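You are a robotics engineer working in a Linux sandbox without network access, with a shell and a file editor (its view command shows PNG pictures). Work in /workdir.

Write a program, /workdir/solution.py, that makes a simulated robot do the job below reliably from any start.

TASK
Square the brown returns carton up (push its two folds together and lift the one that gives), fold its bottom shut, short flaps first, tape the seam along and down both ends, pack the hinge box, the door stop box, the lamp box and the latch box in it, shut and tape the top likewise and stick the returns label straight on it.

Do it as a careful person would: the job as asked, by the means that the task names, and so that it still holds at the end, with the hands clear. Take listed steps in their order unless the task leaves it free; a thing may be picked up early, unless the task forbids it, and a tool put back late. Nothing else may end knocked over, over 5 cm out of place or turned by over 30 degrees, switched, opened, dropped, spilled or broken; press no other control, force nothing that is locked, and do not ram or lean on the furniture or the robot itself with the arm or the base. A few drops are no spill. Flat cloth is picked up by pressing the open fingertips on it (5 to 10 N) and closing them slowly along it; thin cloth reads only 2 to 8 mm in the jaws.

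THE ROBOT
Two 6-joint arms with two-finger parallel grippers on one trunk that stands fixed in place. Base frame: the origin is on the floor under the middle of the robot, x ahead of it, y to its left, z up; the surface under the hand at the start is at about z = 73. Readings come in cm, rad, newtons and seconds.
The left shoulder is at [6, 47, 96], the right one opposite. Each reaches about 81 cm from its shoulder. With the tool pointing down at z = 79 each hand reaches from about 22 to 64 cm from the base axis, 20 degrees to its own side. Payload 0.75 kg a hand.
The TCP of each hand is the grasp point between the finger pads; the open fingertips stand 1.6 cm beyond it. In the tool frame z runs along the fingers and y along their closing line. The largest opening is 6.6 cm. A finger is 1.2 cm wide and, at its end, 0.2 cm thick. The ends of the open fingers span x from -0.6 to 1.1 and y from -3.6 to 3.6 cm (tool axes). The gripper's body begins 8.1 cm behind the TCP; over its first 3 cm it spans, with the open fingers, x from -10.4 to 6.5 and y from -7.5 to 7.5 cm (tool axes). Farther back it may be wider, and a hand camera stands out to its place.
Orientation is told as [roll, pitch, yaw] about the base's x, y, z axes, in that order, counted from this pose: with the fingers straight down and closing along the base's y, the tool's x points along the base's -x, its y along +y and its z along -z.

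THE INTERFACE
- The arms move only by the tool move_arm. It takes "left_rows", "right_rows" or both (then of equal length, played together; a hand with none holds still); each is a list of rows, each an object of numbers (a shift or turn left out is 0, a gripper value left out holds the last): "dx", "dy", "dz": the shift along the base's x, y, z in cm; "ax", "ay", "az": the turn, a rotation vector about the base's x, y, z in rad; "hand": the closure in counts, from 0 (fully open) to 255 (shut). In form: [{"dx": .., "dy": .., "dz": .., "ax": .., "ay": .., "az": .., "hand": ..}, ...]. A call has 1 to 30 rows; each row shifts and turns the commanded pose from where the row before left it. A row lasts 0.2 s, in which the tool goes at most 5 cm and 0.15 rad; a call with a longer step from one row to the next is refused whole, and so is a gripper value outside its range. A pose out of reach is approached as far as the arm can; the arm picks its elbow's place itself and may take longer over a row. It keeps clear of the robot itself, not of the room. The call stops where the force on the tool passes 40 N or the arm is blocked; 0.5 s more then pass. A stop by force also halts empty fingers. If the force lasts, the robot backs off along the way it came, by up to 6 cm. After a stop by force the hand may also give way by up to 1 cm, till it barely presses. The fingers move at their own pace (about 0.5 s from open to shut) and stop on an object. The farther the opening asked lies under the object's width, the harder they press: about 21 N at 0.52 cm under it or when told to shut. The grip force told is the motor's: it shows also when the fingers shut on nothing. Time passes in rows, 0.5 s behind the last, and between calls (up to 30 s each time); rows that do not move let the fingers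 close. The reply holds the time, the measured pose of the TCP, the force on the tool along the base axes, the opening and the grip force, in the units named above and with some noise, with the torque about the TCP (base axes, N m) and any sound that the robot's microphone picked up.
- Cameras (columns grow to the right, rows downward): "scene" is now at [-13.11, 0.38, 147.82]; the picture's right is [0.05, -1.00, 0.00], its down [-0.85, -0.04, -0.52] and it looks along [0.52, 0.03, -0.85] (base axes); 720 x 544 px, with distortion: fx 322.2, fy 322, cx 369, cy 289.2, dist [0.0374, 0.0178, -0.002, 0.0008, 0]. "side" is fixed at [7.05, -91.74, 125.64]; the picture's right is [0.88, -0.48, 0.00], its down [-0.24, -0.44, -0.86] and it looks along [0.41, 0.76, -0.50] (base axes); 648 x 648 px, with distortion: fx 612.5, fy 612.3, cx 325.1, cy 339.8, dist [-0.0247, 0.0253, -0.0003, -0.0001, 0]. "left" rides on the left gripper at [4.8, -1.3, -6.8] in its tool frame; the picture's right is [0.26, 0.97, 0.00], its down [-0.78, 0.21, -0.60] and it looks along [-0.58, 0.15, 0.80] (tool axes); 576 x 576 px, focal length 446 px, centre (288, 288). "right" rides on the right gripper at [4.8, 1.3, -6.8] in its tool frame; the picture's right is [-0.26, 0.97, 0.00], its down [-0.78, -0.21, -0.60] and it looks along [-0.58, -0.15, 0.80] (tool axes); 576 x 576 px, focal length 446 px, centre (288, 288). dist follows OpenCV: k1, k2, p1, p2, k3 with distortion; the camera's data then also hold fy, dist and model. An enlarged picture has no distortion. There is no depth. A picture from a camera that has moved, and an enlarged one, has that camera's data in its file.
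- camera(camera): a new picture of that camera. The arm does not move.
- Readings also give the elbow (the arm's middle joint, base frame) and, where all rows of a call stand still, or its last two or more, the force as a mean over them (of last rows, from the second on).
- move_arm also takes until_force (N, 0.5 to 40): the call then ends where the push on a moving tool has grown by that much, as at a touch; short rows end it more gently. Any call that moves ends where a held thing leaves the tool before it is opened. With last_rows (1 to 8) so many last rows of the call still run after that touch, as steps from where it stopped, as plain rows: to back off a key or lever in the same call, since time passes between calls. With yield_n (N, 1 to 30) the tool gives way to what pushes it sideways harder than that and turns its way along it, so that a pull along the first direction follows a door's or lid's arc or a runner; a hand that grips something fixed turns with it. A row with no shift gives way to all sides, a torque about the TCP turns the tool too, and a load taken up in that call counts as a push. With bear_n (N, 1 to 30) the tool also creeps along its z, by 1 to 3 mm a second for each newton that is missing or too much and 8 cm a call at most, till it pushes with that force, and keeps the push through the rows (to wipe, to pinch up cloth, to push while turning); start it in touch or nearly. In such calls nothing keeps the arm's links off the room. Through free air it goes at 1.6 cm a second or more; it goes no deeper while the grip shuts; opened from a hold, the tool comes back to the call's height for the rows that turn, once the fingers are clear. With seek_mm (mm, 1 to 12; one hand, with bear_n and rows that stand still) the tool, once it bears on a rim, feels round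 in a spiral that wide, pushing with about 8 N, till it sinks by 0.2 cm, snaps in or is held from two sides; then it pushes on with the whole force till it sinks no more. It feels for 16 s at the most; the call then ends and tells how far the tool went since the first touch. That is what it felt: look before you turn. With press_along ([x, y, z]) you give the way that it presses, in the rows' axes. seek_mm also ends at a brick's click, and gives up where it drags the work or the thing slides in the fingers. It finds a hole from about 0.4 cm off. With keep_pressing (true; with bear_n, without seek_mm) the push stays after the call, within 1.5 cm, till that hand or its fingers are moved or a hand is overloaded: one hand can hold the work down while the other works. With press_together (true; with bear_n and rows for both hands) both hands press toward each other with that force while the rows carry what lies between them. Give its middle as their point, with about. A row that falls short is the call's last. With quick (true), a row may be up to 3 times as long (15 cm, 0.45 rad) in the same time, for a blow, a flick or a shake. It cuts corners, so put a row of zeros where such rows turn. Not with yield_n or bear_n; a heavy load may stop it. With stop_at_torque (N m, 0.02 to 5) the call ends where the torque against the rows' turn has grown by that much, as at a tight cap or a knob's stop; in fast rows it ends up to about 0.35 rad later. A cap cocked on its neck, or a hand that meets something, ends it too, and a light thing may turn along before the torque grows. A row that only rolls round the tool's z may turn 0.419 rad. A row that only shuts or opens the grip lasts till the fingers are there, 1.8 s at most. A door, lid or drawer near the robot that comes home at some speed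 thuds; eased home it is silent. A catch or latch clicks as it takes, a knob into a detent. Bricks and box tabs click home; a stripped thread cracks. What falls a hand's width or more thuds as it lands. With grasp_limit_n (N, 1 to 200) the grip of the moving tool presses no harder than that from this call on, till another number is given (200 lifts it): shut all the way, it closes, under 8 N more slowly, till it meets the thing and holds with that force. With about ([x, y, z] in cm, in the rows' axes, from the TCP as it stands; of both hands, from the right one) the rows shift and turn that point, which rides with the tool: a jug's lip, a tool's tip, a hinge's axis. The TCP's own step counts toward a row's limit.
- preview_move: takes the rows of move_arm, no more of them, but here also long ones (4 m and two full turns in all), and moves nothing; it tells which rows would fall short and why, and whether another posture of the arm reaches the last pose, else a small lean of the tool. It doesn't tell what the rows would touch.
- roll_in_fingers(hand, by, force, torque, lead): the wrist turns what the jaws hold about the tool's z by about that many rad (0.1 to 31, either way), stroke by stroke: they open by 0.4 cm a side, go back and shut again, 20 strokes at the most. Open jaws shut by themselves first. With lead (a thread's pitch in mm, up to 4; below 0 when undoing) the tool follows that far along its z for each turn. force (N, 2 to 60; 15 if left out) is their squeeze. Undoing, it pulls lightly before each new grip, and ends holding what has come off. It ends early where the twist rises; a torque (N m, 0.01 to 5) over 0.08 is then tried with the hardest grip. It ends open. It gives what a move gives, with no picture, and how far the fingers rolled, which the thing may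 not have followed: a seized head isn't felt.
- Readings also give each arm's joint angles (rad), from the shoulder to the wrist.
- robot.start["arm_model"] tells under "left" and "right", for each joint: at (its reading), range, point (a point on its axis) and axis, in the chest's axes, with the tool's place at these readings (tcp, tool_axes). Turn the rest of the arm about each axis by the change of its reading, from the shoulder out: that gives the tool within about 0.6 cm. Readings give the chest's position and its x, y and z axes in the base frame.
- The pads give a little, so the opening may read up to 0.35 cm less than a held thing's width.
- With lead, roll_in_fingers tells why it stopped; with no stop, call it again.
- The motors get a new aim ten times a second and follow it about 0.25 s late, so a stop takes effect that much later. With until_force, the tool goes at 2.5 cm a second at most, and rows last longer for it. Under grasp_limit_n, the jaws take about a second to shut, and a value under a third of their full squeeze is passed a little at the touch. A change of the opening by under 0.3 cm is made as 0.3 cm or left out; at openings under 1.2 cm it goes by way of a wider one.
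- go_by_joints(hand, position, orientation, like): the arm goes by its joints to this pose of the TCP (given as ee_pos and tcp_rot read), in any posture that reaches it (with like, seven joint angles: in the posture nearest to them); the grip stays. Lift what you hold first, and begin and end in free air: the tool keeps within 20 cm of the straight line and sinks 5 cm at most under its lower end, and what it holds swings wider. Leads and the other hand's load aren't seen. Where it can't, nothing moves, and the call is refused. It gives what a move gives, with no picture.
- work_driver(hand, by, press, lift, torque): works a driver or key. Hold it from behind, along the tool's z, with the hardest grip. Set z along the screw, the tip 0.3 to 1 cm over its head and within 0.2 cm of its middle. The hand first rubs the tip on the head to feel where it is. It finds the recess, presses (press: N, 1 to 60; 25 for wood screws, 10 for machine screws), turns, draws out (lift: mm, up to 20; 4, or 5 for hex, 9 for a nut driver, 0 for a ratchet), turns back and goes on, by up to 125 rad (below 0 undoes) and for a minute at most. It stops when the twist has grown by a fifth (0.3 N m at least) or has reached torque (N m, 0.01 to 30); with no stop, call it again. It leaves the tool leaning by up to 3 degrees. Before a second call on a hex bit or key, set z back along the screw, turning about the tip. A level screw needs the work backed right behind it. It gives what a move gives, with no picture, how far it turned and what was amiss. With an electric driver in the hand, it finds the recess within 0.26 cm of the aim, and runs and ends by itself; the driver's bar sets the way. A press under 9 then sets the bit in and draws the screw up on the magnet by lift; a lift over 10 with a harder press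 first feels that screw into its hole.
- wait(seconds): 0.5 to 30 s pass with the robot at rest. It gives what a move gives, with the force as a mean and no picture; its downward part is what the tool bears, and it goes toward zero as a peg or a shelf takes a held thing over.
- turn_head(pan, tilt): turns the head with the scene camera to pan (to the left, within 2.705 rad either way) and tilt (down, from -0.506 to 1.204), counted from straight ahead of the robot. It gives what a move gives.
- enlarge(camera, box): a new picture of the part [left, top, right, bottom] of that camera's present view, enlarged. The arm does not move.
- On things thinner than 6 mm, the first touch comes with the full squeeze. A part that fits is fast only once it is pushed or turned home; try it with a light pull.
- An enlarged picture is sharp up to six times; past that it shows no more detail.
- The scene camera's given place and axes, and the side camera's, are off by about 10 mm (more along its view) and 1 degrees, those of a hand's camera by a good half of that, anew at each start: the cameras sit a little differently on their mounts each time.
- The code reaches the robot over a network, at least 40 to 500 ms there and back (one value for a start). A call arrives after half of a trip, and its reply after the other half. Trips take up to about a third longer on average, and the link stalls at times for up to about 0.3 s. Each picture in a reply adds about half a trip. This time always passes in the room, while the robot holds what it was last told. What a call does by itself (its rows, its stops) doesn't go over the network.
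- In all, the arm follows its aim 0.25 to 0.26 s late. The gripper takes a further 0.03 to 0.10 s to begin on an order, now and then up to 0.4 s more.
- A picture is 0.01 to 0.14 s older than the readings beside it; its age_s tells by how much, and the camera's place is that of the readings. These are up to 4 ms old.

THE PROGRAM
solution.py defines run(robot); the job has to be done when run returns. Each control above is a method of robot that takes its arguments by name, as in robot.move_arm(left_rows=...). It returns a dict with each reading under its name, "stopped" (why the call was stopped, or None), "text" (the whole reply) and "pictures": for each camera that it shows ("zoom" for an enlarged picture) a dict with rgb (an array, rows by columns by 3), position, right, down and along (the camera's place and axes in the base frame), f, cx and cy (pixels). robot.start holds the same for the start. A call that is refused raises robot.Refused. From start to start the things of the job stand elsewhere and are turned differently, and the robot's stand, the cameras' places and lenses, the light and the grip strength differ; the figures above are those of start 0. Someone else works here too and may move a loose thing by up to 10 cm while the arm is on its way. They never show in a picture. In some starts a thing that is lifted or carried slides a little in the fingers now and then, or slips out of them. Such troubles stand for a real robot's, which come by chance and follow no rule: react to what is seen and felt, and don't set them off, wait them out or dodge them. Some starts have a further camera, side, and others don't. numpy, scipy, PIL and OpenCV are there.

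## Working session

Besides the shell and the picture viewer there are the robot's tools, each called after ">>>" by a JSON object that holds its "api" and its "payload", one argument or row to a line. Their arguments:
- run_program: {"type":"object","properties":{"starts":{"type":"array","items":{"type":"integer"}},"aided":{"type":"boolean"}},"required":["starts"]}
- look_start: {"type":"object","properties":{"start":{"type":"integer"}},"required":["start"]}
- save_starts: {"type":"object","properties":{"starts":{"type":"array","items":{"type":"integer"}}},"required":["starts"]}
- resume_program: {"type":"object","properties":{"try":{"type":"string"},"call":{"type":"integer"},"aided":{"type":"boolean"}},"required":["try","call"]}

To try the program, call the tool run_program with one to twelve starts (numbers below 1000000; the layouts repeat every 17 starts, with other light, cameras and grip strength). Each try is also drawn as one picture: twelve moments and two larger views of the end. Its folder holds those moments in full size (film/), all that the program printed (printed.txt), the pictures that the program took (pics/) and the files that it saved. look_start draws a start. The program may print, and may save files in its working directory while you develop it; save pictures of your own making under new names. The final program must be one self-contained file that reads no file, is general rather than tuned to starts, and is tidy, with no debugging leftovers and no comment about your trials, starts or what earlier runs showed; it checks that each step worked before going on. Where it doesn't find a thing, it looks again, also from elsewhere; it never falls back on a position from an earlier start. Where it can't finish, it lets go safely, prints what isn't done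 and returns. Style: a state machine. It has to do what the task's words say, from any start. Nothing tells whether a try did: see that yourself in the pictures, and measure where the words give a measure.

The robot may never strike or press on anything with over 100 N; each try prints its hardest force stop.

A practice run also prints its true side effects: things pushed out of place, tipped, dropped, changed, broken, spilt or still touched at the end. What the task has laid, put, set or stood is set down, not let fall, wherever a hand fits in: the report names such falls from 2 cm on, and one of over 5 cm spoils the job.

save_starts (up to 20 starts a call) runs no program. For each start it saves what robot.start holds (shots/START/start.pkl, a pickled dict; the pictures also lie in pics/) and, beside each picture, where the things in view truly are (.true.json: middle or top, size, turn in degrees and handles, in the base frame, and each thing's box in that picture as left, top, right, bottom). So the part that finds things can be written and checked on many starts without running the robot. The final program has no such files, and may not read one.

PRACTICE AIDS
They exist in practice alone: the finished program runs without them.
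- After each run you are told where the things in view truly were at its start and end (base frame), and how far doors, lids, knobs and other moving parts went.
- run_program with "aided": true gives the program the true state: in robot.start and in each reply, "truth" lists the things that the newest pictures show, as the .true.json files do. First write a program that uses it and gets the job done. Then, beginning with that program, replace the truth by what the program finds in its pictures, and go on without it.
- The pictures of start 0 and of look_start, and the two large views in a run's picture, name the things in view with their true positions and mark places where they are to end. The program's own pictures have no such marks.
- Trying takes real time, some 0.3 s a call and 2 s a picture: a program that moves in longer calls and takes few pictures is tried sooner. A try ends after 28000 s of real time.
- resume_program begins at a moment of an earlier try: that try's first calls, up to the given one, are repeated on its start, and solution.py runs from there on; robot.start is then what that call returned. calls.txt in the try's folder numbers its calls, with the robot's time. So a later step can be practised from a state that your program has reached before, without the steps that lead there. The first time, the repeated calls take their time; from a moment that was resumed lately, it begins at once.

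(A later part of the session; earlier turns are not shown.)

```bash
cd /workdir; sed -n 1,400p src/e_job.py
```

```text
# ---------------------------------------------------------------- the job

FLAT = dict(roll=90, corner=2)
PINCH_X = 45.0
BOTTOM, TURNING, PACKING, TOP, LABELLING = range(5)


class Work:
    """What all steps share: the arms, the eyes, and what is known of the things."""

    def __init__(self, robot):
        self.arms = Arms(robot)
        self.eyes = Eyes(self.arms)
        self.carton = self.gun = self.gun_home = self.tray = self.label = self.label_grasp = self.box_taken = None
        self.held = GUN_HELD.inverse()
        self.boxes, self.packed = {}, []
        self.stage, self.troubles = BOTTOM, 0
        self.squeeze, self.overbend, self.spread, self.lean = 18, 129, 15, 3.5
        self.gun_in_place, self.label_off = True, False

    @property
    def home(self):
        """Where the carton is worked on: clear of the tape gun, and out of the boxes' way or in both hands' reach."""
        y, yaw = (-28, -57) if self.stage == PACKING else (-22, -55)
        return Carton(38.5, max(y, self.gun_home.at(ROLL)[1] + 20.5), yaw)

    def others(self, *without):
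        """The blocks of everything on the bench but the carton."""
        blocks = [box for name, box in self.boxes.items() if name not in without]
        blocks += [standing(self.tray, TRAY)] + [board_block(self.gun_home)] * ("board" not in without)
        blocks += feeder_blocks(self.label)[:1 if "label" in without else 2]
        return blocks + ([] if self.gun is None or "gun" in without else gun_blocks(self.gun))

    def travel(self, hand, poses, *without, gently=False):
        self.arms.travel(hand, poses, self.others(*without) + self.carton.blocks(), gently)

    def park(self, *hands):
        for hand in hands or HANDS:
            if norm(self.arms.pose(hand).p - PARK[hand].p) > 3:
                self.travel(hand, PARK[hand])

    def look(self, **doubts):
        self.carton = self.eyes.carton(self.carton, **doubts)
        return self.carton

    def is_skewed(self, below=85.5):
        return self.stage == BOTTOM and self.carton.corner < below

    def unmoved(self):
        """Makes sure that nobody has moved the carton while the arms were on their way."""
        before = self.carton
        if not self.look(place=5, yaw=10).lies_at(before, 1.0, 5):
            raise Trouble("the carton has been moved")

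    def best(self, what, options, room, cost=lambda option: 0, enough=2.0):
        """The option that leaves the most room, up to enough, for the least cost."""
        worth, choice, gap = -np.inf, None, -np.inf
        for option in sorted(options, key=cost):
            if enough - cost(option) <= worth:
                break
            left = room(option)
            if min(left, enough) - cost(option) > worth:
                worth, choice, gap = min(left, enough) - cost(option), option, left
        if gap < -0.8:
            raise Trouble(f"there is no room to {what}")
        return choice

    def shove(self, goal):
        """Pushes the standing carton toward a place, with the fingertips on one of its walls."""
        arms, now, others = self.arms, self.carton, self.others()

        def fingers(way, side, along, hand, skew, tilt):
            walls = [c.wall(side) for c in way]
            poses = [tip(w.at((along, 1.5, 0.6)), tool(azimuth(-w.R[:, 2]) + skew, tilt)) for w in walls]
            return [poses[0].shifted(3 * walls[0].R[:, 2])] + poses

        def room(option):
            poses, hand = fingers(*option), option[3]
            return min(arms.room(hand, poses, others, 0), arms.room(hand, poses[:1], now.blocks(), 0),
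                       gap_between(outline(option[0][-1].blocks()), others))

        def cost(option):
            end = option[0][-1]
            return 0.5 * np.hypot(end.x - goal.x, end.y - goal.y) + 0.17 * abs(end.yaw - goal.yaw) + abs(option[4]) / 90

        pushes = [(now.pushed(side, along, distance), side, along) for side in range(4)
                  for along in np.linspace(-0.4, 0.4, 9) * SPAN[side] for distance in (2, 4, 6, 8, 10, 12)]
        option = self.best("push the carton", [(*push, *how) for push in pushes for how in
                                               itertools.product(HANDS[::-1], (0, 40, -40), (35, 55))], room, cost, 1.5)
        poses, hand = fingers(*option), option[3]
        arms.grip(hand, 0)
        self.travel(hand, poses)
        self.unmoved()
        arms.glide(**{hand: poses[1:]}, step=1)
        arms.glide(**{hand: poses[-1].back(4)})
        self.carton = option[0][-1]
        self.park(hand)


class Opening(Work):
    """From the flat carton to a square tube that stands with its bottom flaps up."""

    def fold_poses(self, carton):
        """The left fingertips as a stop at the left fold, and the right ones beside the right fold."""
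        middle = level(carton.pose.p, BENCH) - 2 * carton.m
        return (tip(middle - 21.4 * carton.e, tool(carton.yaw + 10, 28, 90)),
                tip(middle + 22.1 * carton.e + 0.2 * Z, tool(carton.yaw + 180, 9, 180)))

    def opening_room(self, carton):
        stop, pusher = self.fold_poses(carton)
        others = self.others("board")
        return min(self.arms.room(LEFT, [stop.shifted(2 * carton.e), stop], others, 0),
                   self.arms.room(RIGHT, [pusher], others), gap_between(outline(carton.blocks()), others))

    def drag_poses(self, carton):
        """Fingertips on the flat carton: the left ones near its left corner, the right ones beyond its middle."""
        middle = level(carton.pose.p, BENCH + 1.0)
        return {LEFT: tip(middle - 16 * carton.e - 9 * carton.m, tool(carton.yaw + 25, 12)),
                RIGHT: tip(middle + 3 * carton.e, tool(carton.yaw + 120, 4))}

    def drag_flat(self):
        """Draws the flat carton to where both hands get at its folds; it takes two hands to turn it."""
        arms, now = self.arms, self.look(place=5, yaw=10)
        start, others = self.drag_poses(now), self.others()

        def room(place):
            left = [start[LEFT], self.drag_poses(place)[LEFT]]
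            return min(self.opening_room(place), np.inf if place.yaw == now.yaw else arms.room(LEFT, left, others, 0))

        places = [now.but(x=x, y=y, yaw=yaw) for x in np.arange(PINCH_X, 35, -2) for y in np.arange(-36, -2, 1.5)
                  for yaw in (now.yaw, -90)[:1 + (abs(now.yaw + 90) > 4)]]
        goal = self.best("open the carton", places, room,
                         lambda c: 0.07 * (PINCH_X - c.x) + 0.02 * abs(c.yaw + 90) + 0.02 * abs(c.y - now.y), 1.8)
        if room(now) > min(room(goal), 1.6) - 0.5 or now.lies_at(goal, 0.7, 3):
            return self.open_up
        end = self.drag_poses(goal)
        if goal.yaw == now.yaw:
            del start[LEFT]
        for hand in start:
            arms.grip(hand, 0)
            self.travel(hand, [start[hand].shifted(5 * Z), start[hand], end[hand]])
        self.unmoved()
        arms.reach(**{hand: pose.shifted(0.8 * Z) for hand, pose in start.items()})
        height = {hand: arms.press(hand, pose, -8 * Z).p[2] for hand, pose in start.items()}
        arms.glide(**{h: Push(Pose(level(end[h].p, height[h]), end[h].R), -9 * Z)
                      for h in start}, step=1, twist=0.04)
        arms.glide(**{hand: arms.pose(hand).shifted(6 * Z) for hand in start})
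        self.carton = goal
        self.park()
        return self.drag_flat

    def open_up(self):
        """Pushes the two folds together and lifts the right one, which gives."""
        arms, carton = self.arms, self.carton
        stop, pusher = self.fold_poses(carton)
        e = carton.e
        arms.grip(LEFT, 0)
        arms.grip(RIGHT, JAW)
        self.travel(LEFT, [stop.shifted(9 * Z), stop, stop.shifted(2 * e)])
        self.travel(RIGHT, [pusher.shifted(9 * Z), pusher, pusher.shifted(-13 * e + 16 * Z)])
        self.unmoved()
        arms.reach(left=stop.shifted(0.8 * Z), right=pusher.shifted(0.8 * Z))
        stop = arms.press(LEFT, stop, -4 * Z)
        pusher = arms.press(RIGHT, pusher, -4 * Z).shifted(0.3 * Z)
        arms.glide(right=pusher.shifted(0.5 * Z))
        arms.reach(right=pusher, tolerance=0.1)
        arms.glide(left=Push(stop, -5 * Z + 4 * e), right=pusher.shifted(-2 * e), step=0.5)
        squeeze, self.squeeze = -self.squeeze * e, min(self.squeeze + 3, 26)
        pusher = arms.press(RIGHT, pusher.shifted(-2 * e), squeeze, within=4)
        swing = [pusher.shifted(WIDE * ((cos(a) - 1) * e + sin(a) * Z)) for a in range(80)]
        arms.glide(right=[Push(swing[a], squeeze) for a in (3, 6, 10, 14)], step=0.3)
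        arms.glide(right=[Push(swing[a], squeeze * max(0, 1 - (a - 14) / 24)) for a in range(20, 45, 6)], step=1)
        if arms.error(RIGHT) @ e > -2:
            arms.glide(right=swing[50:75:6], step=1)
            arms.glide(right=[swing[a].shifted((74 - a) / 22 * e) for a in range(66, 10, -8)], step=1.5)
        else:
            arms.glide(right=[Push(swing[a], -5 * e) for a in (26, 14, 2)] + [swing[2].shifted(2 * e)], step=1)
        arms.glide(left=stop.shifted(-0.5 * e + 10 * Z), right=swing[18].shifted(3 * e + 9 * Z))
        self.carton = carton.but(corner=15)
        self.park()
        if self.look(place=2, yaw=5, corner=12).corner < 10:
            raise Trouble("the carton has not opened")
        return self.push_out

    def raised_edge(self, carton):
        """The point on the free edge of the far flap that lies abreast of the carton's middle."""
        flap = carton.flap(FAR)
        return flap.at((flap.local(carton.pose.p)[0], FLAP / 2, 0))

    def push_out(self):
        """Pushes the half-open carton away from the platform, so that the hand fits in between."""
        now = self.carton
        goal = now.but(x=PINCH_X + 0.5, y=now.y + (PINCH_X - now.x) * now.m[1])
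        if now.x > PINCH_X - 1.1:
            return self.stand_up
        start, end = (tip(self.raised_edge(c) + 1.5 * c.e - 1.1 * c.m - 1.5 * Z, tool(c.yaw + 90, 0))
                      for c in (now, goal))
        start = start.shifted(-1.2 * now.m)
        self.arms.grip(RIGHT, JAW)
        self.travel(RIGHT, [start.shifted(6 * Z), start, end])
        self.arms.reach(right=[start, end], step=1, twist=0.04)
        self.arms.glide(right=[end.shifted(-now.m), end.shifted(-now.m + 7 * Z)])
        self.carton = goal
        self.park(RIGHT)
        self.look(place=3, yaw=8, corner=5)
        return self.push_out

    def flap_pinch(self, carton, along, tilt, side=FAR):
        """The right hand holding a long flap of the standing carton from above."""
        return Pose(carton.flap(side).at((along, 2.9, 0)), tool(carton.yaw + 90, tilt, -90))

    def stand_up_way(self, stood, skew):
        """The right hand's way under the far flap, up with the carton and down to where it stands."""
        carton = self.carton
        edge, m = self.raised_edge(carton), carton.m
        R, skewed = tool(carton.yaw + 90, 40, -90), turn(Y, skew)
        under = [tip(edge + ahead * m + up * Z, R @ skewed, -np.sign(R[2, 1])) for ahead, up in
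                 ((-1.2, 6), (-1.2, -1.1), (1.8, -3.3), (2.5, 1.6))]
        hanging = Pose(level(carton.pose.p, 103) - 1.3 * m, tool(carton.yaw + 90, 5, -90) @ skewed)
        rise = [(under[-1].toward(hanging, f), sin(75 * f) / sin(75)) for f in np.linspace(0.2, 1, 5)]
        rise = [Pose(level(pose.p, under[-1].p[2] + share * (103 - under[-1].p[2])), pose.R) for pose, share in rise]
        down = self.flap_pinch(stood, carton.wall(FAR).local(edge)[0], -10)
        return under, rise, [Pose(down.p, down.R @ skewed)]

    def stand_up(self):
        """Pinches the far flap, lifts the carton by it and stands it on its top flaps."""
        arms, stood = self.arms, self.home.but(corner=26, far=-12)
        skew = self.best("take the far flap", (0, 15, 28), lambda s: 6 * arms.leeway(RIGHT, sum(self.stand_up_way(stood, s), [])),
                         lambda s: s / 80)
        under, rise, (down,) = self.stand_up_way(stood, skew)
        arms.grip(RIGHT, JAW)
        self.travel(RIGHT, under + rise + [down])
        self.unmoved()
        arms.glide(right=under[1:3], step=1.5)
        arms.glide(right=under[3], step=1)
        if not 0.05 < arms.grip(RIGHT, 0) < 1.5:
            raise Trouble("the far flap is not in the fingers")
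        arms.glide(right=rise, step=1.5, twist=0.06)
        arms.glide(right=[down.shifted(3.5 * Z), down], step=1, twist=0.05)
        self.carton = stood
        if abs(self.look(place=3, yaw=10, corner=12, roll=12).roll) > 30:
            raise Trouble("the carton does not stand")
        arms.grip(RIGHT, 2.5)
        arms.reach(right=self.flap_pinch(self.look(place=2, yaw=5, corner=6, roll=8, flaps=10), 2, -3), step=1)
        return self.pinch_far_flap

    def wall_push(self, carton, how, gap=0.0):
        """The shut left fingers on the left wall."""
        wall, (skew, tilt, roll) = carton.wall(LEFT_END), how
        R = tool(carton.yaw + (carton.corner - 100) / 2 + skew, tilt, roll)
        return Push(tip(wall.at((-3, 2.8, 0.5 + gap)), R), -3 * wall.R[:, 2] * (gap <= 0))

    def take_far_flap(self):
        arms, carton = self.arms, self.carton
        pinch = self.flap_pinch(carton, 2, 3)
        arms.grip(RIGHT, 4)
        self.travel(RIGHT, [raised(RIGHT, pinch, 5), pinch, self.flap_pinch(carton.at_place_of(self.home), 2, 0)])
        self.unmoved()
        arms.reach(right=pinch)
        return self.pinch_far_flap

    def pinch_far_flap(self):
        if self.arms.grip(RIGHT, 0) < 0.05:
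            raise Trouble("the far flap is not in the fingers")
        return self.square_up

    def push_left_wall(self, along):
        """Pushes the left wall past square, further each time, while the right hand holds the far flap."""
        arms, now, others = self.arms, self.carton, self.others()
        way = [now.but(corner=a) for a in np.linspace(now.corner, self.overbend, 9)]
        after = now.but(corner=np.clip(self.overbend - 45, now.corner, 90))

        def poses(how):
            return ([self.wall_push(now, how, 5).pose] + [self.wall_push(c, how).pose for c in way]
                    + [self.wall_push(after, how, gap).pose for gap in (1, 5)])

        how = self.best("push the left wall", list(itertools.product((0, -12, 12, -25), (60, 50, 70), (90, -90))),
                        lambda h: arms.room(LEFT, poses(h), others, 0), lambda h: abs(h[0]) / 40 + abs(h[1] - 60) / 50, 1.2)
        arms.grip(LEFT, 0)
        self.travel(LEFT, poses(how))
        arms.glide(left=self.wall_push(now, how, 1).pose)
        arms.glide([self.wall_push(c, how) for c in way], [self.flap_pinch(c, along, -2) for c in way], step=1.2)
        arms.glide(poses(how)[-2:], self.flap_pinch(after, along, -2), step=1.2)
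        self.carton = after

    def square_up(self):
        """Draws the carton to its place by the far flap, squares it and lets go to see how it stays."""
        arms = self.arms
        along = self.carton.wall(FAR).local(arms.pose(RIGHT).p)[0]
        self.carton = self.carton.but(roll=0, far=-5).at_place_of(self.home)
        arms.glide(right=self.flap_pinch(self.carton, along, -2), step=1, twist=0.05)
        skewed = self.is_skewed()
        if skewed:
            self.push_left_wall(along)
        arms.grip(RIGHT, 3)
        arms.wait(2.5)
        carton = self.look(place=3, yaw=8, corner=18 if skewed else 4, flaps=8)
        self.overbend += skewed * np.clip(0.85 * (91 - carton.corner), 0, 15)
        if self.is_skewed() or not carton.lies_at(self.home, 1.5, 4):
            arms.reach(right=self.flap_pinch(carton, 2, -3), step=1)
            return self.pinch_far_flap
        arms.rise(RIGHT, 6)
        self.park()
        return self.pack if self.stage == PACKING else self.fold_short_flaps


class Shutting(Work):
    """Folds the flaps at the upper end; the left hand ends up holding them down."""

    def spread_flap(self):
        """Bends a long flap outward that leans in, where it bars the way of the boxes and of the short flaps."""
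        arms, carton = self.arms, self.carton
        angle, self.spread = -self.spread, min(self.spread + 5, 30)
        side, bent = (NEAR, carton.but(near=angle)) if carton.near > carton.far else (FAR, carton.but(far=angle))
        pinch, out = self.flap_pinch(carton, 0, 0, side), self.flap_pinch(bent, 0, -0.8 * angle if side == NEAR else 0.4 * angle, side)
        arms.grip(RIGHT, 4)
        self.travel(RIGHT, [raised(RIGHT, pinch, 5), pinch, out])
        self.unmoved()
        arms.reach(right=pinch)
        if arms.grip(RIGHT, 0) < 0.05:
            raise Trouble("the long flap is not in the fingers")
        arms.glide(right=[Push(pinch, -8 * Z), Push(out, -8 * Z)], step=0.4, rest=4)
        arms.grip(RIGHT, 4)
        arms.rise(RIGHT, 6)
        self.carton = bent.toward(carton, 0.4)
        self.park(RIGHT)
        return self.pack if self.stage == PACKING else self.fold_short_flaps

    def edge_press(self, hand, angle):
        """A hand's fingers with their lower edges on the free edge of its short flap."""
        flap = self.carton.but(**{hand: angle}).flap(LEFT_END if hand == LEFT else RIGHT_END)
        R = tool(self.carton.yaw, 56) if hand == LEFT else tool(self.carton.yaw + 180, 50)
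        return placing((1.16, 0, 0.1), flap.at((0, FLAP / 2, 0)), R)

    def fold_short_flaps(self):
        """Presses each short flap over by its edge, as a push on its face would only slide the carton away."""
        arms, carton = self.arms, self.look(place=5, yaw=10, corner=5, flaps=25)
        if not carton.lies_at(self.home, 2.8, 8) or self.is_skewed(83):
            self.park()
            return self.take_far_flap
        creased = min(carton.left, carton.right) > 30
        if max(carton.near, carton.far) > (8 if creased else self.lean):
            return self.spread_flap
        if creased:
            return self.hold_left_flap
        hand, now = (RIGHT, carton.right) if carton.right <= 30 else (LEFT, carton.left)
        start = self.edge_press(hand, now)
        way = [a for a in np.linspace(now, 92, 12)[1:] if a < 60 or reaches(hand, self.edge_press(hand, a))]
        arms.grip(hand, JAW)
        self.travel(hand, [start.shifted(4 * Z), start, self.edge_press(hand, way[-1])])
        self.unmoved()
        arms.reach(**{hand: start.shifted(0.8 * Z)})
        lower = arms.press(hand, start, -7 * Z).p - start.p
        if arms.move(**{hand: [Push(self.edge_press(hand, a).shifted(lower), -(7 + a / 50) * Z) for a in way]},
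                     step=0.7, until_force=25):
            self.lean -= 2
            raise Trouble(f"the {hand} flap does not give")
        arms.glide(**{hand: [self.edge_press(hand, a).shifted(up * Z) for a, up in ((60, 1.5), (40, 2), (25, 5))]})
        self.carton = carton.but(**{hand: 50})
        return self.fold_short_flaps

    def left_finger(self, s, t, z):
        """The open left hand with its near fingertip at t across the lid and its far one at s along it.

        It points askew to the carton, which keeps the wrist from being straight.
        """
        skew = np.clip(-39 - self.carton.yaw, 0, 32)
        return tip(self.carton.lid.at((s + JAW * sin(skew), t, z)), tool(self.carton.yaw + skew, 58), -1)

    def cage(self, angle, t=-10.2, down=0.0, inward=0.0):
        """One left finger on the left flap, and the other one outside the near wall."""
        carton = self.carton.but(left=angle)
        s, _, z = carton.lid.local(carton.flap(LEFT_END).at((0, 0.4, 0.6)))
        pose = tip(carton.lid.at((s, t, z)), tool(carton.yaw, 52), -1)
        return Push(pose, inward * carton.m - down * Z, pose.at((0, 2, 1.6)))

    def hold_left_flap(self):
        arms, carton = self.arms, self.carton
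        first = self.cage(carton.left - 10).pose
        arms.grip(LEFT, JAW)
        self.travel(LEFT, [first.back(7), first, self.cage(95).pose])
        self.unmoved()
        arms.reach(left=first.back(5))
        arms.reach(left=first)
        arms.track(LEFT, [self.cage(carton.left + f * (95 - carton.left), down=2 + 3 * f) for f in (0.3, 0.65, 1)], 0.3)
        self.carton = carton.but(left=95)
        if self.look(place=2, yaw=5, corner=3, flaps=15).left < 83:
            raise Trouble("the left flap is not held down")
        return self.crease_right_flap

    def crease_right_flap(self):
        """Pinches the right flap toward its wall, so that it springs back no further than level."""
        arms, carton = self.arms, self.carton
        above, low, astride = (tip(carton.lid.at((s, 0, z)), tool(carton.yaw + 180, 5, 90))
                               for s, z in ((10.5, 9), (10.5, -2.85), (11.5, -2.85)))
        arms.grip(RIGHT, JAW)
        self.travel(RIGHT, [raised(RIGHT, above, 0), low])
        arms.reach(right=above.shifted(-3 * Z))
```

```bash
cd /workdir; sed -n 400,660p src/e_job.py
```

```text
        arms.reach(right=above.shifted(-3 * Z))
        arms.glide(right=[Push(low, -4 * Z), Push(astride, -2 * Z)], step=1.5)
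        for opening in (1.7, 1.1, JAW):
            arms.grip(RIGHT, opening)
        arms.glide(right=astride.shifted(9 * Z), step=3)
        self.carton = carton.but(right=88)
        return self.fold_far_flap

    def right_finger(self, s, t, z, lean=-11):
        """The shut right fingers at a point of the lid; they lean to reach beyond the far flap, or to clear the near one."""
        return tip(self.carton.lid.at((s, t, z)), turn(self.carton.e, lean) @ tool(self.carton.yaw + 180, 17))

    def fold_far_flap(self):
        """The right hand pushes the far flap shut while the left one keeps the carton from sliding."""
        arms, carton = self.arms, self.carton
        behind = max(carton.lid.local(carton.flap(FAR).at((0, FLAP / 2, 0)))[1], 8.7) + 2.4
        s = next((s for s in (-4.5, -3, -1.5) if reaches(RIGHT, self.right_finger(s, behind + 1.5, 6.3, 16))), 0)
        arms.grip(RIGHT, 0)
        self.travel(RIGHT, [self.right_finger(s, behind + 1.5, 6.3, 16), self.right_finger(s, 2.4, 0.2)])
        carton = self.look(place=2, yaw=5, corner=3, flaps=12)
        if carton.right < 82:
            return self.crease_right_flap
        m = carton.m
        arms.bias[LEFT] *= 0.5
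        arms.reach(self.cage(97, -9.1, 3), self.right_finger(s, behind, 5.5, 14), step=1)
        way = ((9, 5.5, 1, 0), (7, 5.3, 3, 1), (5, 4.8, 4, 3), (2.8, 3.3, 3, 6), (2.4, 1.5, 1, 7))
        arms.glide([self.cage(97, -9.1, 3, inward) for _, _, inward, _ in way],
                   [Push(self.right_finger(s, t, z, 2 * t - 10), -inward * m - down * Z) for t, z, inward, down in way], step=1)
        arms.glide(self.cage(97, -9.1, 2), Push(self.right_finger(s, 2.4, 0.2), -12 * Z), step=1)
        arms.glide(left=[self.cage(92, -10.2), self.cage(60).pose, self.left_finger(-9, -10.4, 6)])
        self.carton = carton.but(far=88, left=88)
        if self.look(place=3, yaw=8, corner=3, flaps=15).far < 75:
            raise Trouble("the far flap has not folded")
        return self.fold_near_flap

    def hold_far_flap(self):
        """Presses the half-open far flap shut again, and brings the left hand before the near one."""
        arms = self.arms
        if not self.look(place=5, yaw=10).lies_at(self.home, 3.5, 9):
            self.shove(self.carton.at_place_of(self.home))
            return self.hold_far_flap
        above, down = self.right_finger(-2, 3.5, 8), self.right_finger(-2, 2.4, 0.2)
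        arms.grip(RIGHT, 0)
        self.travel(RIGHT, [above, down])
        self.unmoved()
        arms.glide(right=Push(down, -12 * Z), step=0.8)
        self.carton = self.carton.but(far=88, left=88, right=88)
        arms.grip(LEFT, JAW)
        self.travel(LEFT, [self.left_finger(-9, -10.8, 12), self.left_finger(-9, -10.8, 6)])
        return self.fold_near_flap

    def fold_near_flap(self):
        """The left hand pushes the near flap shut, and ends with a finger on each long flap."""
        arms, m = self.arms, self.carton.m
        s = min(self.carton.lid.local(arms.pose(RIGHT).p)[0] - 5, -6.5)
        way = ((-8, 5.5, 2, 0), (-6.5, 5.2, 4, 1), (-5, 4.5, 4, 3), (-3.8, 3.4, 2, 5), (-3.3, 2.0, 0, 7))
        arms.reach(left=self.left_finger(s, -10, 5.8))
        arms.track(LEFT, [Push(self.left_finger(s, t, z), inward * m - down * Z) for t, z, inward, down in way], tries=1)
        arms.bias[LEFT] *= 0.5
        arms.glide(left=Push(self.left_finger(s, -3.3, 0.6), -15 * Z), step=1)
        arms.rise(RIGHT, 10)
        self.carton = self.carton.but(near=88, far=88)
        self.park(RIGHT)
        return self.check_long_flaps

    def check_long_flaps(self):
        carton = self.look(place=2, yaw=6, corner=3, flaps=15)
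        if min(carton.near, carton.far) < 82:
            raise Trouble("the long flaps are not shut")
        if self.can_tape() and abs(carton.lid.local(self.arms.pose(LEFT).at(1.6 * Z))[1]) < 1.9:
            return self.fetch_gun
        self.arms.rise(LEFT, 9)
        self.carton = carton.but(near=55, far=55)
        return self.hold_long_flaps

    def hold_long_flaps(self):
        """Presses the half-open long flaps shut with the left hand, once the carton stands where it can be taped."""
        arms, carton = self.arms, self.look(place=5, yaw=10, corner=3, flaps=20)
        if not self.can_tape():
            self.park()
            self.shove(carton.at_place_of(self.home))
            return self.hold_long_flaps
        above, down = (self.left_finger(-9.5, -3.3, z) for z in (8, 0.6))
        arms.grip(LEFT, JAW)
        self.travel(LEFT, [above, down])
        self.unmoved()
        arms.reach(left=above.toward(down, 0.35))
        arms.glide(left=Push(down, -15 * Z), step=0.8)
        arms.settle(LEFT, tolerance=0.6, free=Z)
        self.carton = carton.but(near=88, far=88)
        return self.check_long_flaps


GUN_GRASP = Pose(np.array([4.8, 0, -0.4]), tool(0, 35, 180))
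GUN_HELD = Pose(np.array([4.5, 0, 0.8]), tool(0, 50.5, 180))
GUN_LAID = Pose(np.array([4.6, 0, 0.3]), tool(0, 42, 180))
TAPE_END, TAPE_DROP = LONG / 2 + CARD + ROLLER_RADIUS, 5.8
TAPE_TOP = CARD / 2 + ROLLER_RADIUS
TAPE_WAY = ((TAPE_END + 4, -2, 70), (TAPE_END, -TAPE_DROP, 70), (TAPE_END, 2, 70), (3, 2, 76), (-12, 2, 100),
            (-13, 2, 150), (-TAPE_END, -TAPE_DROP, 150))


class Taping(Work):
    """Tapes the seam with the gun in the right hand, from the right end to the left one."""

    def fetch_gun(self):
        arms = self.arms
        self.gun = self.eyes.gun(self.gun)
        grasp = self.gun @ GUN_GRASP
        arms.grip(RIGHT, JAW)
        self.travel(RIGHT, [grasp.back(9), grasp, grasp.shifted(24 * Z)])
        if norm(self.eyes.gun(self.gun).p - self.gun.p) > 1:
            raise Trouble("the tape gun has been moved")
        arms.reach(right=grasp.back(3))
        arms.reach(right=grasp)
        if not 1.2 < arms.grip(RIGHT, 0) < 2.6:
            raise Trouble("the tape gun's handle is not in the fingers")
        self.gun_in_place = False
        self.hold_gun(GUN_HELD.inverse())
        arms.glide(right=grasp.shifted(10 * Z), step=0.6)
        arms.glide(right=grasp.shifted(24 * Z), step=1.5)
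        return self.tape_right_end

    def hold_gun(self, held):
        self.gun, self.held = None, held
        self.arms.carry(RIGHT, np.c_[held.at(GUN_BALLS[:, :3]), GUN_BALLS[:, 3]], held.at(GUN_MIDDLE), GUN_WEIGHT)

    def check_gun(self):
        """Sees how the gun sits in the fingers."""
        if self.arms.opening(RIGHT) < 1.0:
            raise Trouble("the tape gun has slipped out")
        hand = self.arms.pose(RIGHT)
        self.hold_gun(hand.inverse() @ self.eyes.held_gun(hand @ self.held))

    def can_tape(self):
        """Whether the gun reaches both ends of the carton where it stands, and the left hand its flaps."""
        ways = {RIGHT: [self.roller(*stop).pose for stop in TAPE_WAY], LEFT: [self.left_finger(-9.5, -3.3, 0.6)]}
        return (self.carton.lies_at(self.home, 4.5, 14) and reaches(LEFT, self.steadying(-10, 7, 40, 75, 0))
                and all(self.arms.leeway(hand, way) > 0.15 for hand, way in ways.items()))

    def roller(self, s, z, lean, along=0.0, down=0.0):
        """The roller over a point of the seam, pushing; lean is the gun's slope, 90 with its head straight down."""
        lid = self.carton.lid
        head = -cos(lean) * lid.R[:, 0] - sin(lean) * Z
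        gun = placing(ROLLER, lid.at((s, 0, z)), np.stack([head, np.cross(-lid.R[:, 1], head), -lid.R[:, 1]], 1))
        return Push(gun @ self.held.inverse(), along * lid.R[:, 0] - down * Z, gun.at(ROLLER))

    def roll_along(self, *stops):
        """Presses the roller on the seam at the first stop and rolls through the others, steering back at each."""
        arms, (s, lean) = self.arms, stops[0]
        push = self.roller(s, TAPE_TOP, lean, 0, 5)
        top = TAPE_TOP + arms.press(RIGHT, *push).p[2] - push.pose.p[2]
        arms.heard()
        for s, lean in stops[1:]:
            arms.steer(RIGHT, self.carton.m)
            arms.glide(right=self.roller(s, top, lean, -1, 5), step=0.8)
            self.check_gun()
        return top

    def catch_tape(self, end, lean, heights):
        """Rubs the roller on an end wall, further in each time, till tape is heard being drawn; gives that depth."""
        self.arms.heard()
        for depth in (0.4, 0.9, 1.4, 1.9):
            self.arms.glide(right=[self.roller(end * (TAPE_END - depth), z, lean, -2 * end) for z in heights], step=0.5)
            if "rip" in self.arms.heard():
                return end * (TAPE_END - depth - 0.2)
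        raise Trouble("the tape has not caught on the wall")

    def tape_right_end(self):
        """Starts the tape low on the right wall and draws it up, over the edge and along the first part of the seam."""
        arms = self.arms
        self.travel(RIGHT, [self.roller(*stop).pose for stop in TAPE_WAY], gently=True)
        self.look(place=1, yaw=3)
        for gap in (3, 1.5):
            self.check_gun()
            arms.reach(right=self.roller(TAPE_END + gap, -4, 70))
        end = self.catch_tape(1, 70, (-4, -2.5, -4))
        arms.glide(right=self.roller(end, -TAPE_DROP, 70, -2), step=0.6)
        arms.glide(right=[self.roller(end, 0, 70, -2), self.roller(end, TAPE_TOP + 1.2, 70)], step=0.6)
        arms.reach(right=self.roller(11, TAPE_TOP + 1.2, 72), step=0.8)
        self.roll_along((11, 72), (7, 74), (3, 76))
        before = self.carton
        if "rip" not in arms.heard() or not self.look(place=2, yaw=4).lies_at(before, 1.5, 4):
            raise Trouble("the tape has not caught on the top")
        return self.tape_left_end

    def steadying(self, s, t, skew, tilt, roll):
        return tip(self.carton.lid.at((s, t, 0.3)), tool(self.carton.yaw - skew, tilt, roll))

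    def steady(self, other):
        """Moves the left fingertips onto the far flap, clear of the other arm, and presses the carton down."""
        arms, carton = self.arms, self.carton
        spots = itertools.product((-6, -8, -10), (5.8, 7), (50, 35, 65), (55, 65, 45, 75), (-90, 0, 90))
        blocks = self.others()

        def room(how):
            pose = self.steadying(*how)
            return min(arms.room(LEFT, [pose.shifted(4 * Z), pose], blocks, 0, other),
                       arms.room(LEFT, [pose.shifted(Z)], carton.blocks(), 0) + 1)

        spot = self.steadying(*self.best("steady the carton", [how for how in spots if reaches(LEFT, self.steadying(*how))],
                                         room, lambda how: (how[1] - 5.8) / 4 + abs(how[3] - 55) / 60, 1.4))
        arms.rise(LEFT, 5)
        arms.grip(LEFT, 0)
        self.travel(LEFT, [spot.shifted(4 * Z), spot])
        arms.reach(left=spot.shifted(Z))
        arms.press(LEFT, spot, -16 * Z)

    def tape_left_end(self):
        """Draws the tape along the rest of the seam, round the left edge and down the left wall."""
        arms = self.arms
        away = [self.roller(s, z, lean).pose for s, z, lean in
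                ((-TAPE_END - 2, -TAPE_DROP, 148), (-TAPE_END - 2, 3, 140), (-8, 10, 110), (4, 12, 85))]
        self.steady(arms.swept(RIGHT, [self.roller(-11, TAPE_TOP, 100).pose, self.roller(-12, TAPE_TOP, 150).pose] + away))
        self.look(place=2, yaw=4)
        self.check_gun()
        top = self.roll_along((3, 76), (-2, 84), (-7, 92), (-11.8, 100))
        arms.glide(right=[self.roller(-12, top + 1, 105), self.roller(-12.5, top + 1.2, 150)], twist=0.07)
        self.check_gun()
        arms.reach(right=[self.roller(-TAPE_END - 1, z, 150) for z in (top, -0.8)], step=1)
        end = self.catch_tape(-1, 150, (-0.8, -2, -0.8))
        arms.glide(right=self.roller(end, -TAPE_DROP, 150, 2), step=0.6)
        arms.glide(right=away, step=1.5)
        arms.rise(LEFT, 6)
        self.park(LEFT)
        return self.return_gun

    def put_gun_back(self):
        arms = self.arms
        laid = self.gun_home @ GUN_LAID
        self.travel(RIGHT, [laid.shifted(14 * Z), laid], gently=True)
        self.check_gun()
        off = level(self.gun_home.at(ROLL) - (laid @ self.held).at(ROLL))
        laid = laid.shifted(off)
        arms.reach(right=laid.shifted(4 * Z), step=1.5)
        arms.glide(right=Push(laid, -GUN_WEIGHT * Z), step=0.5)
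        arms.carry(RIGHT)
        arms.grip(RIGHT, JAW)
        self.gun, self.gun_in_place = self.gun_home, True
        arms.glide(right=[laid.back(3), laid.back(9).shifted(5 * Z)])
        self.park(RIGHT)
        self.gun = self.eyes.gun(self.gun)

    def return_gun(self):
        self.put_gun_back()
        return self.check_tape

    def check_tape(self):
        """Looks along the seam and at the left wall from the head, and at the right wall with the right hand."""
        arms, carton = self.arms, self.look(place=3, yaw=8)
        viewpoint = tip(carton.lid.at((LONG / 2 + 9, 0, 4)), tool(carton.yaw + 180, 25))
        self.travel(RIGHT, viewpoint)
        right_end = self.eyes.taped_end(carton)
        self.park(RIGHT)
        if not (right_end and self.eyes.taped_seam(carton)):
            raise Trouble("the tape has a gap")
        self.stage += 1
        return self.peel_label if self.stage == LABELLING else self.lay_on_side
```

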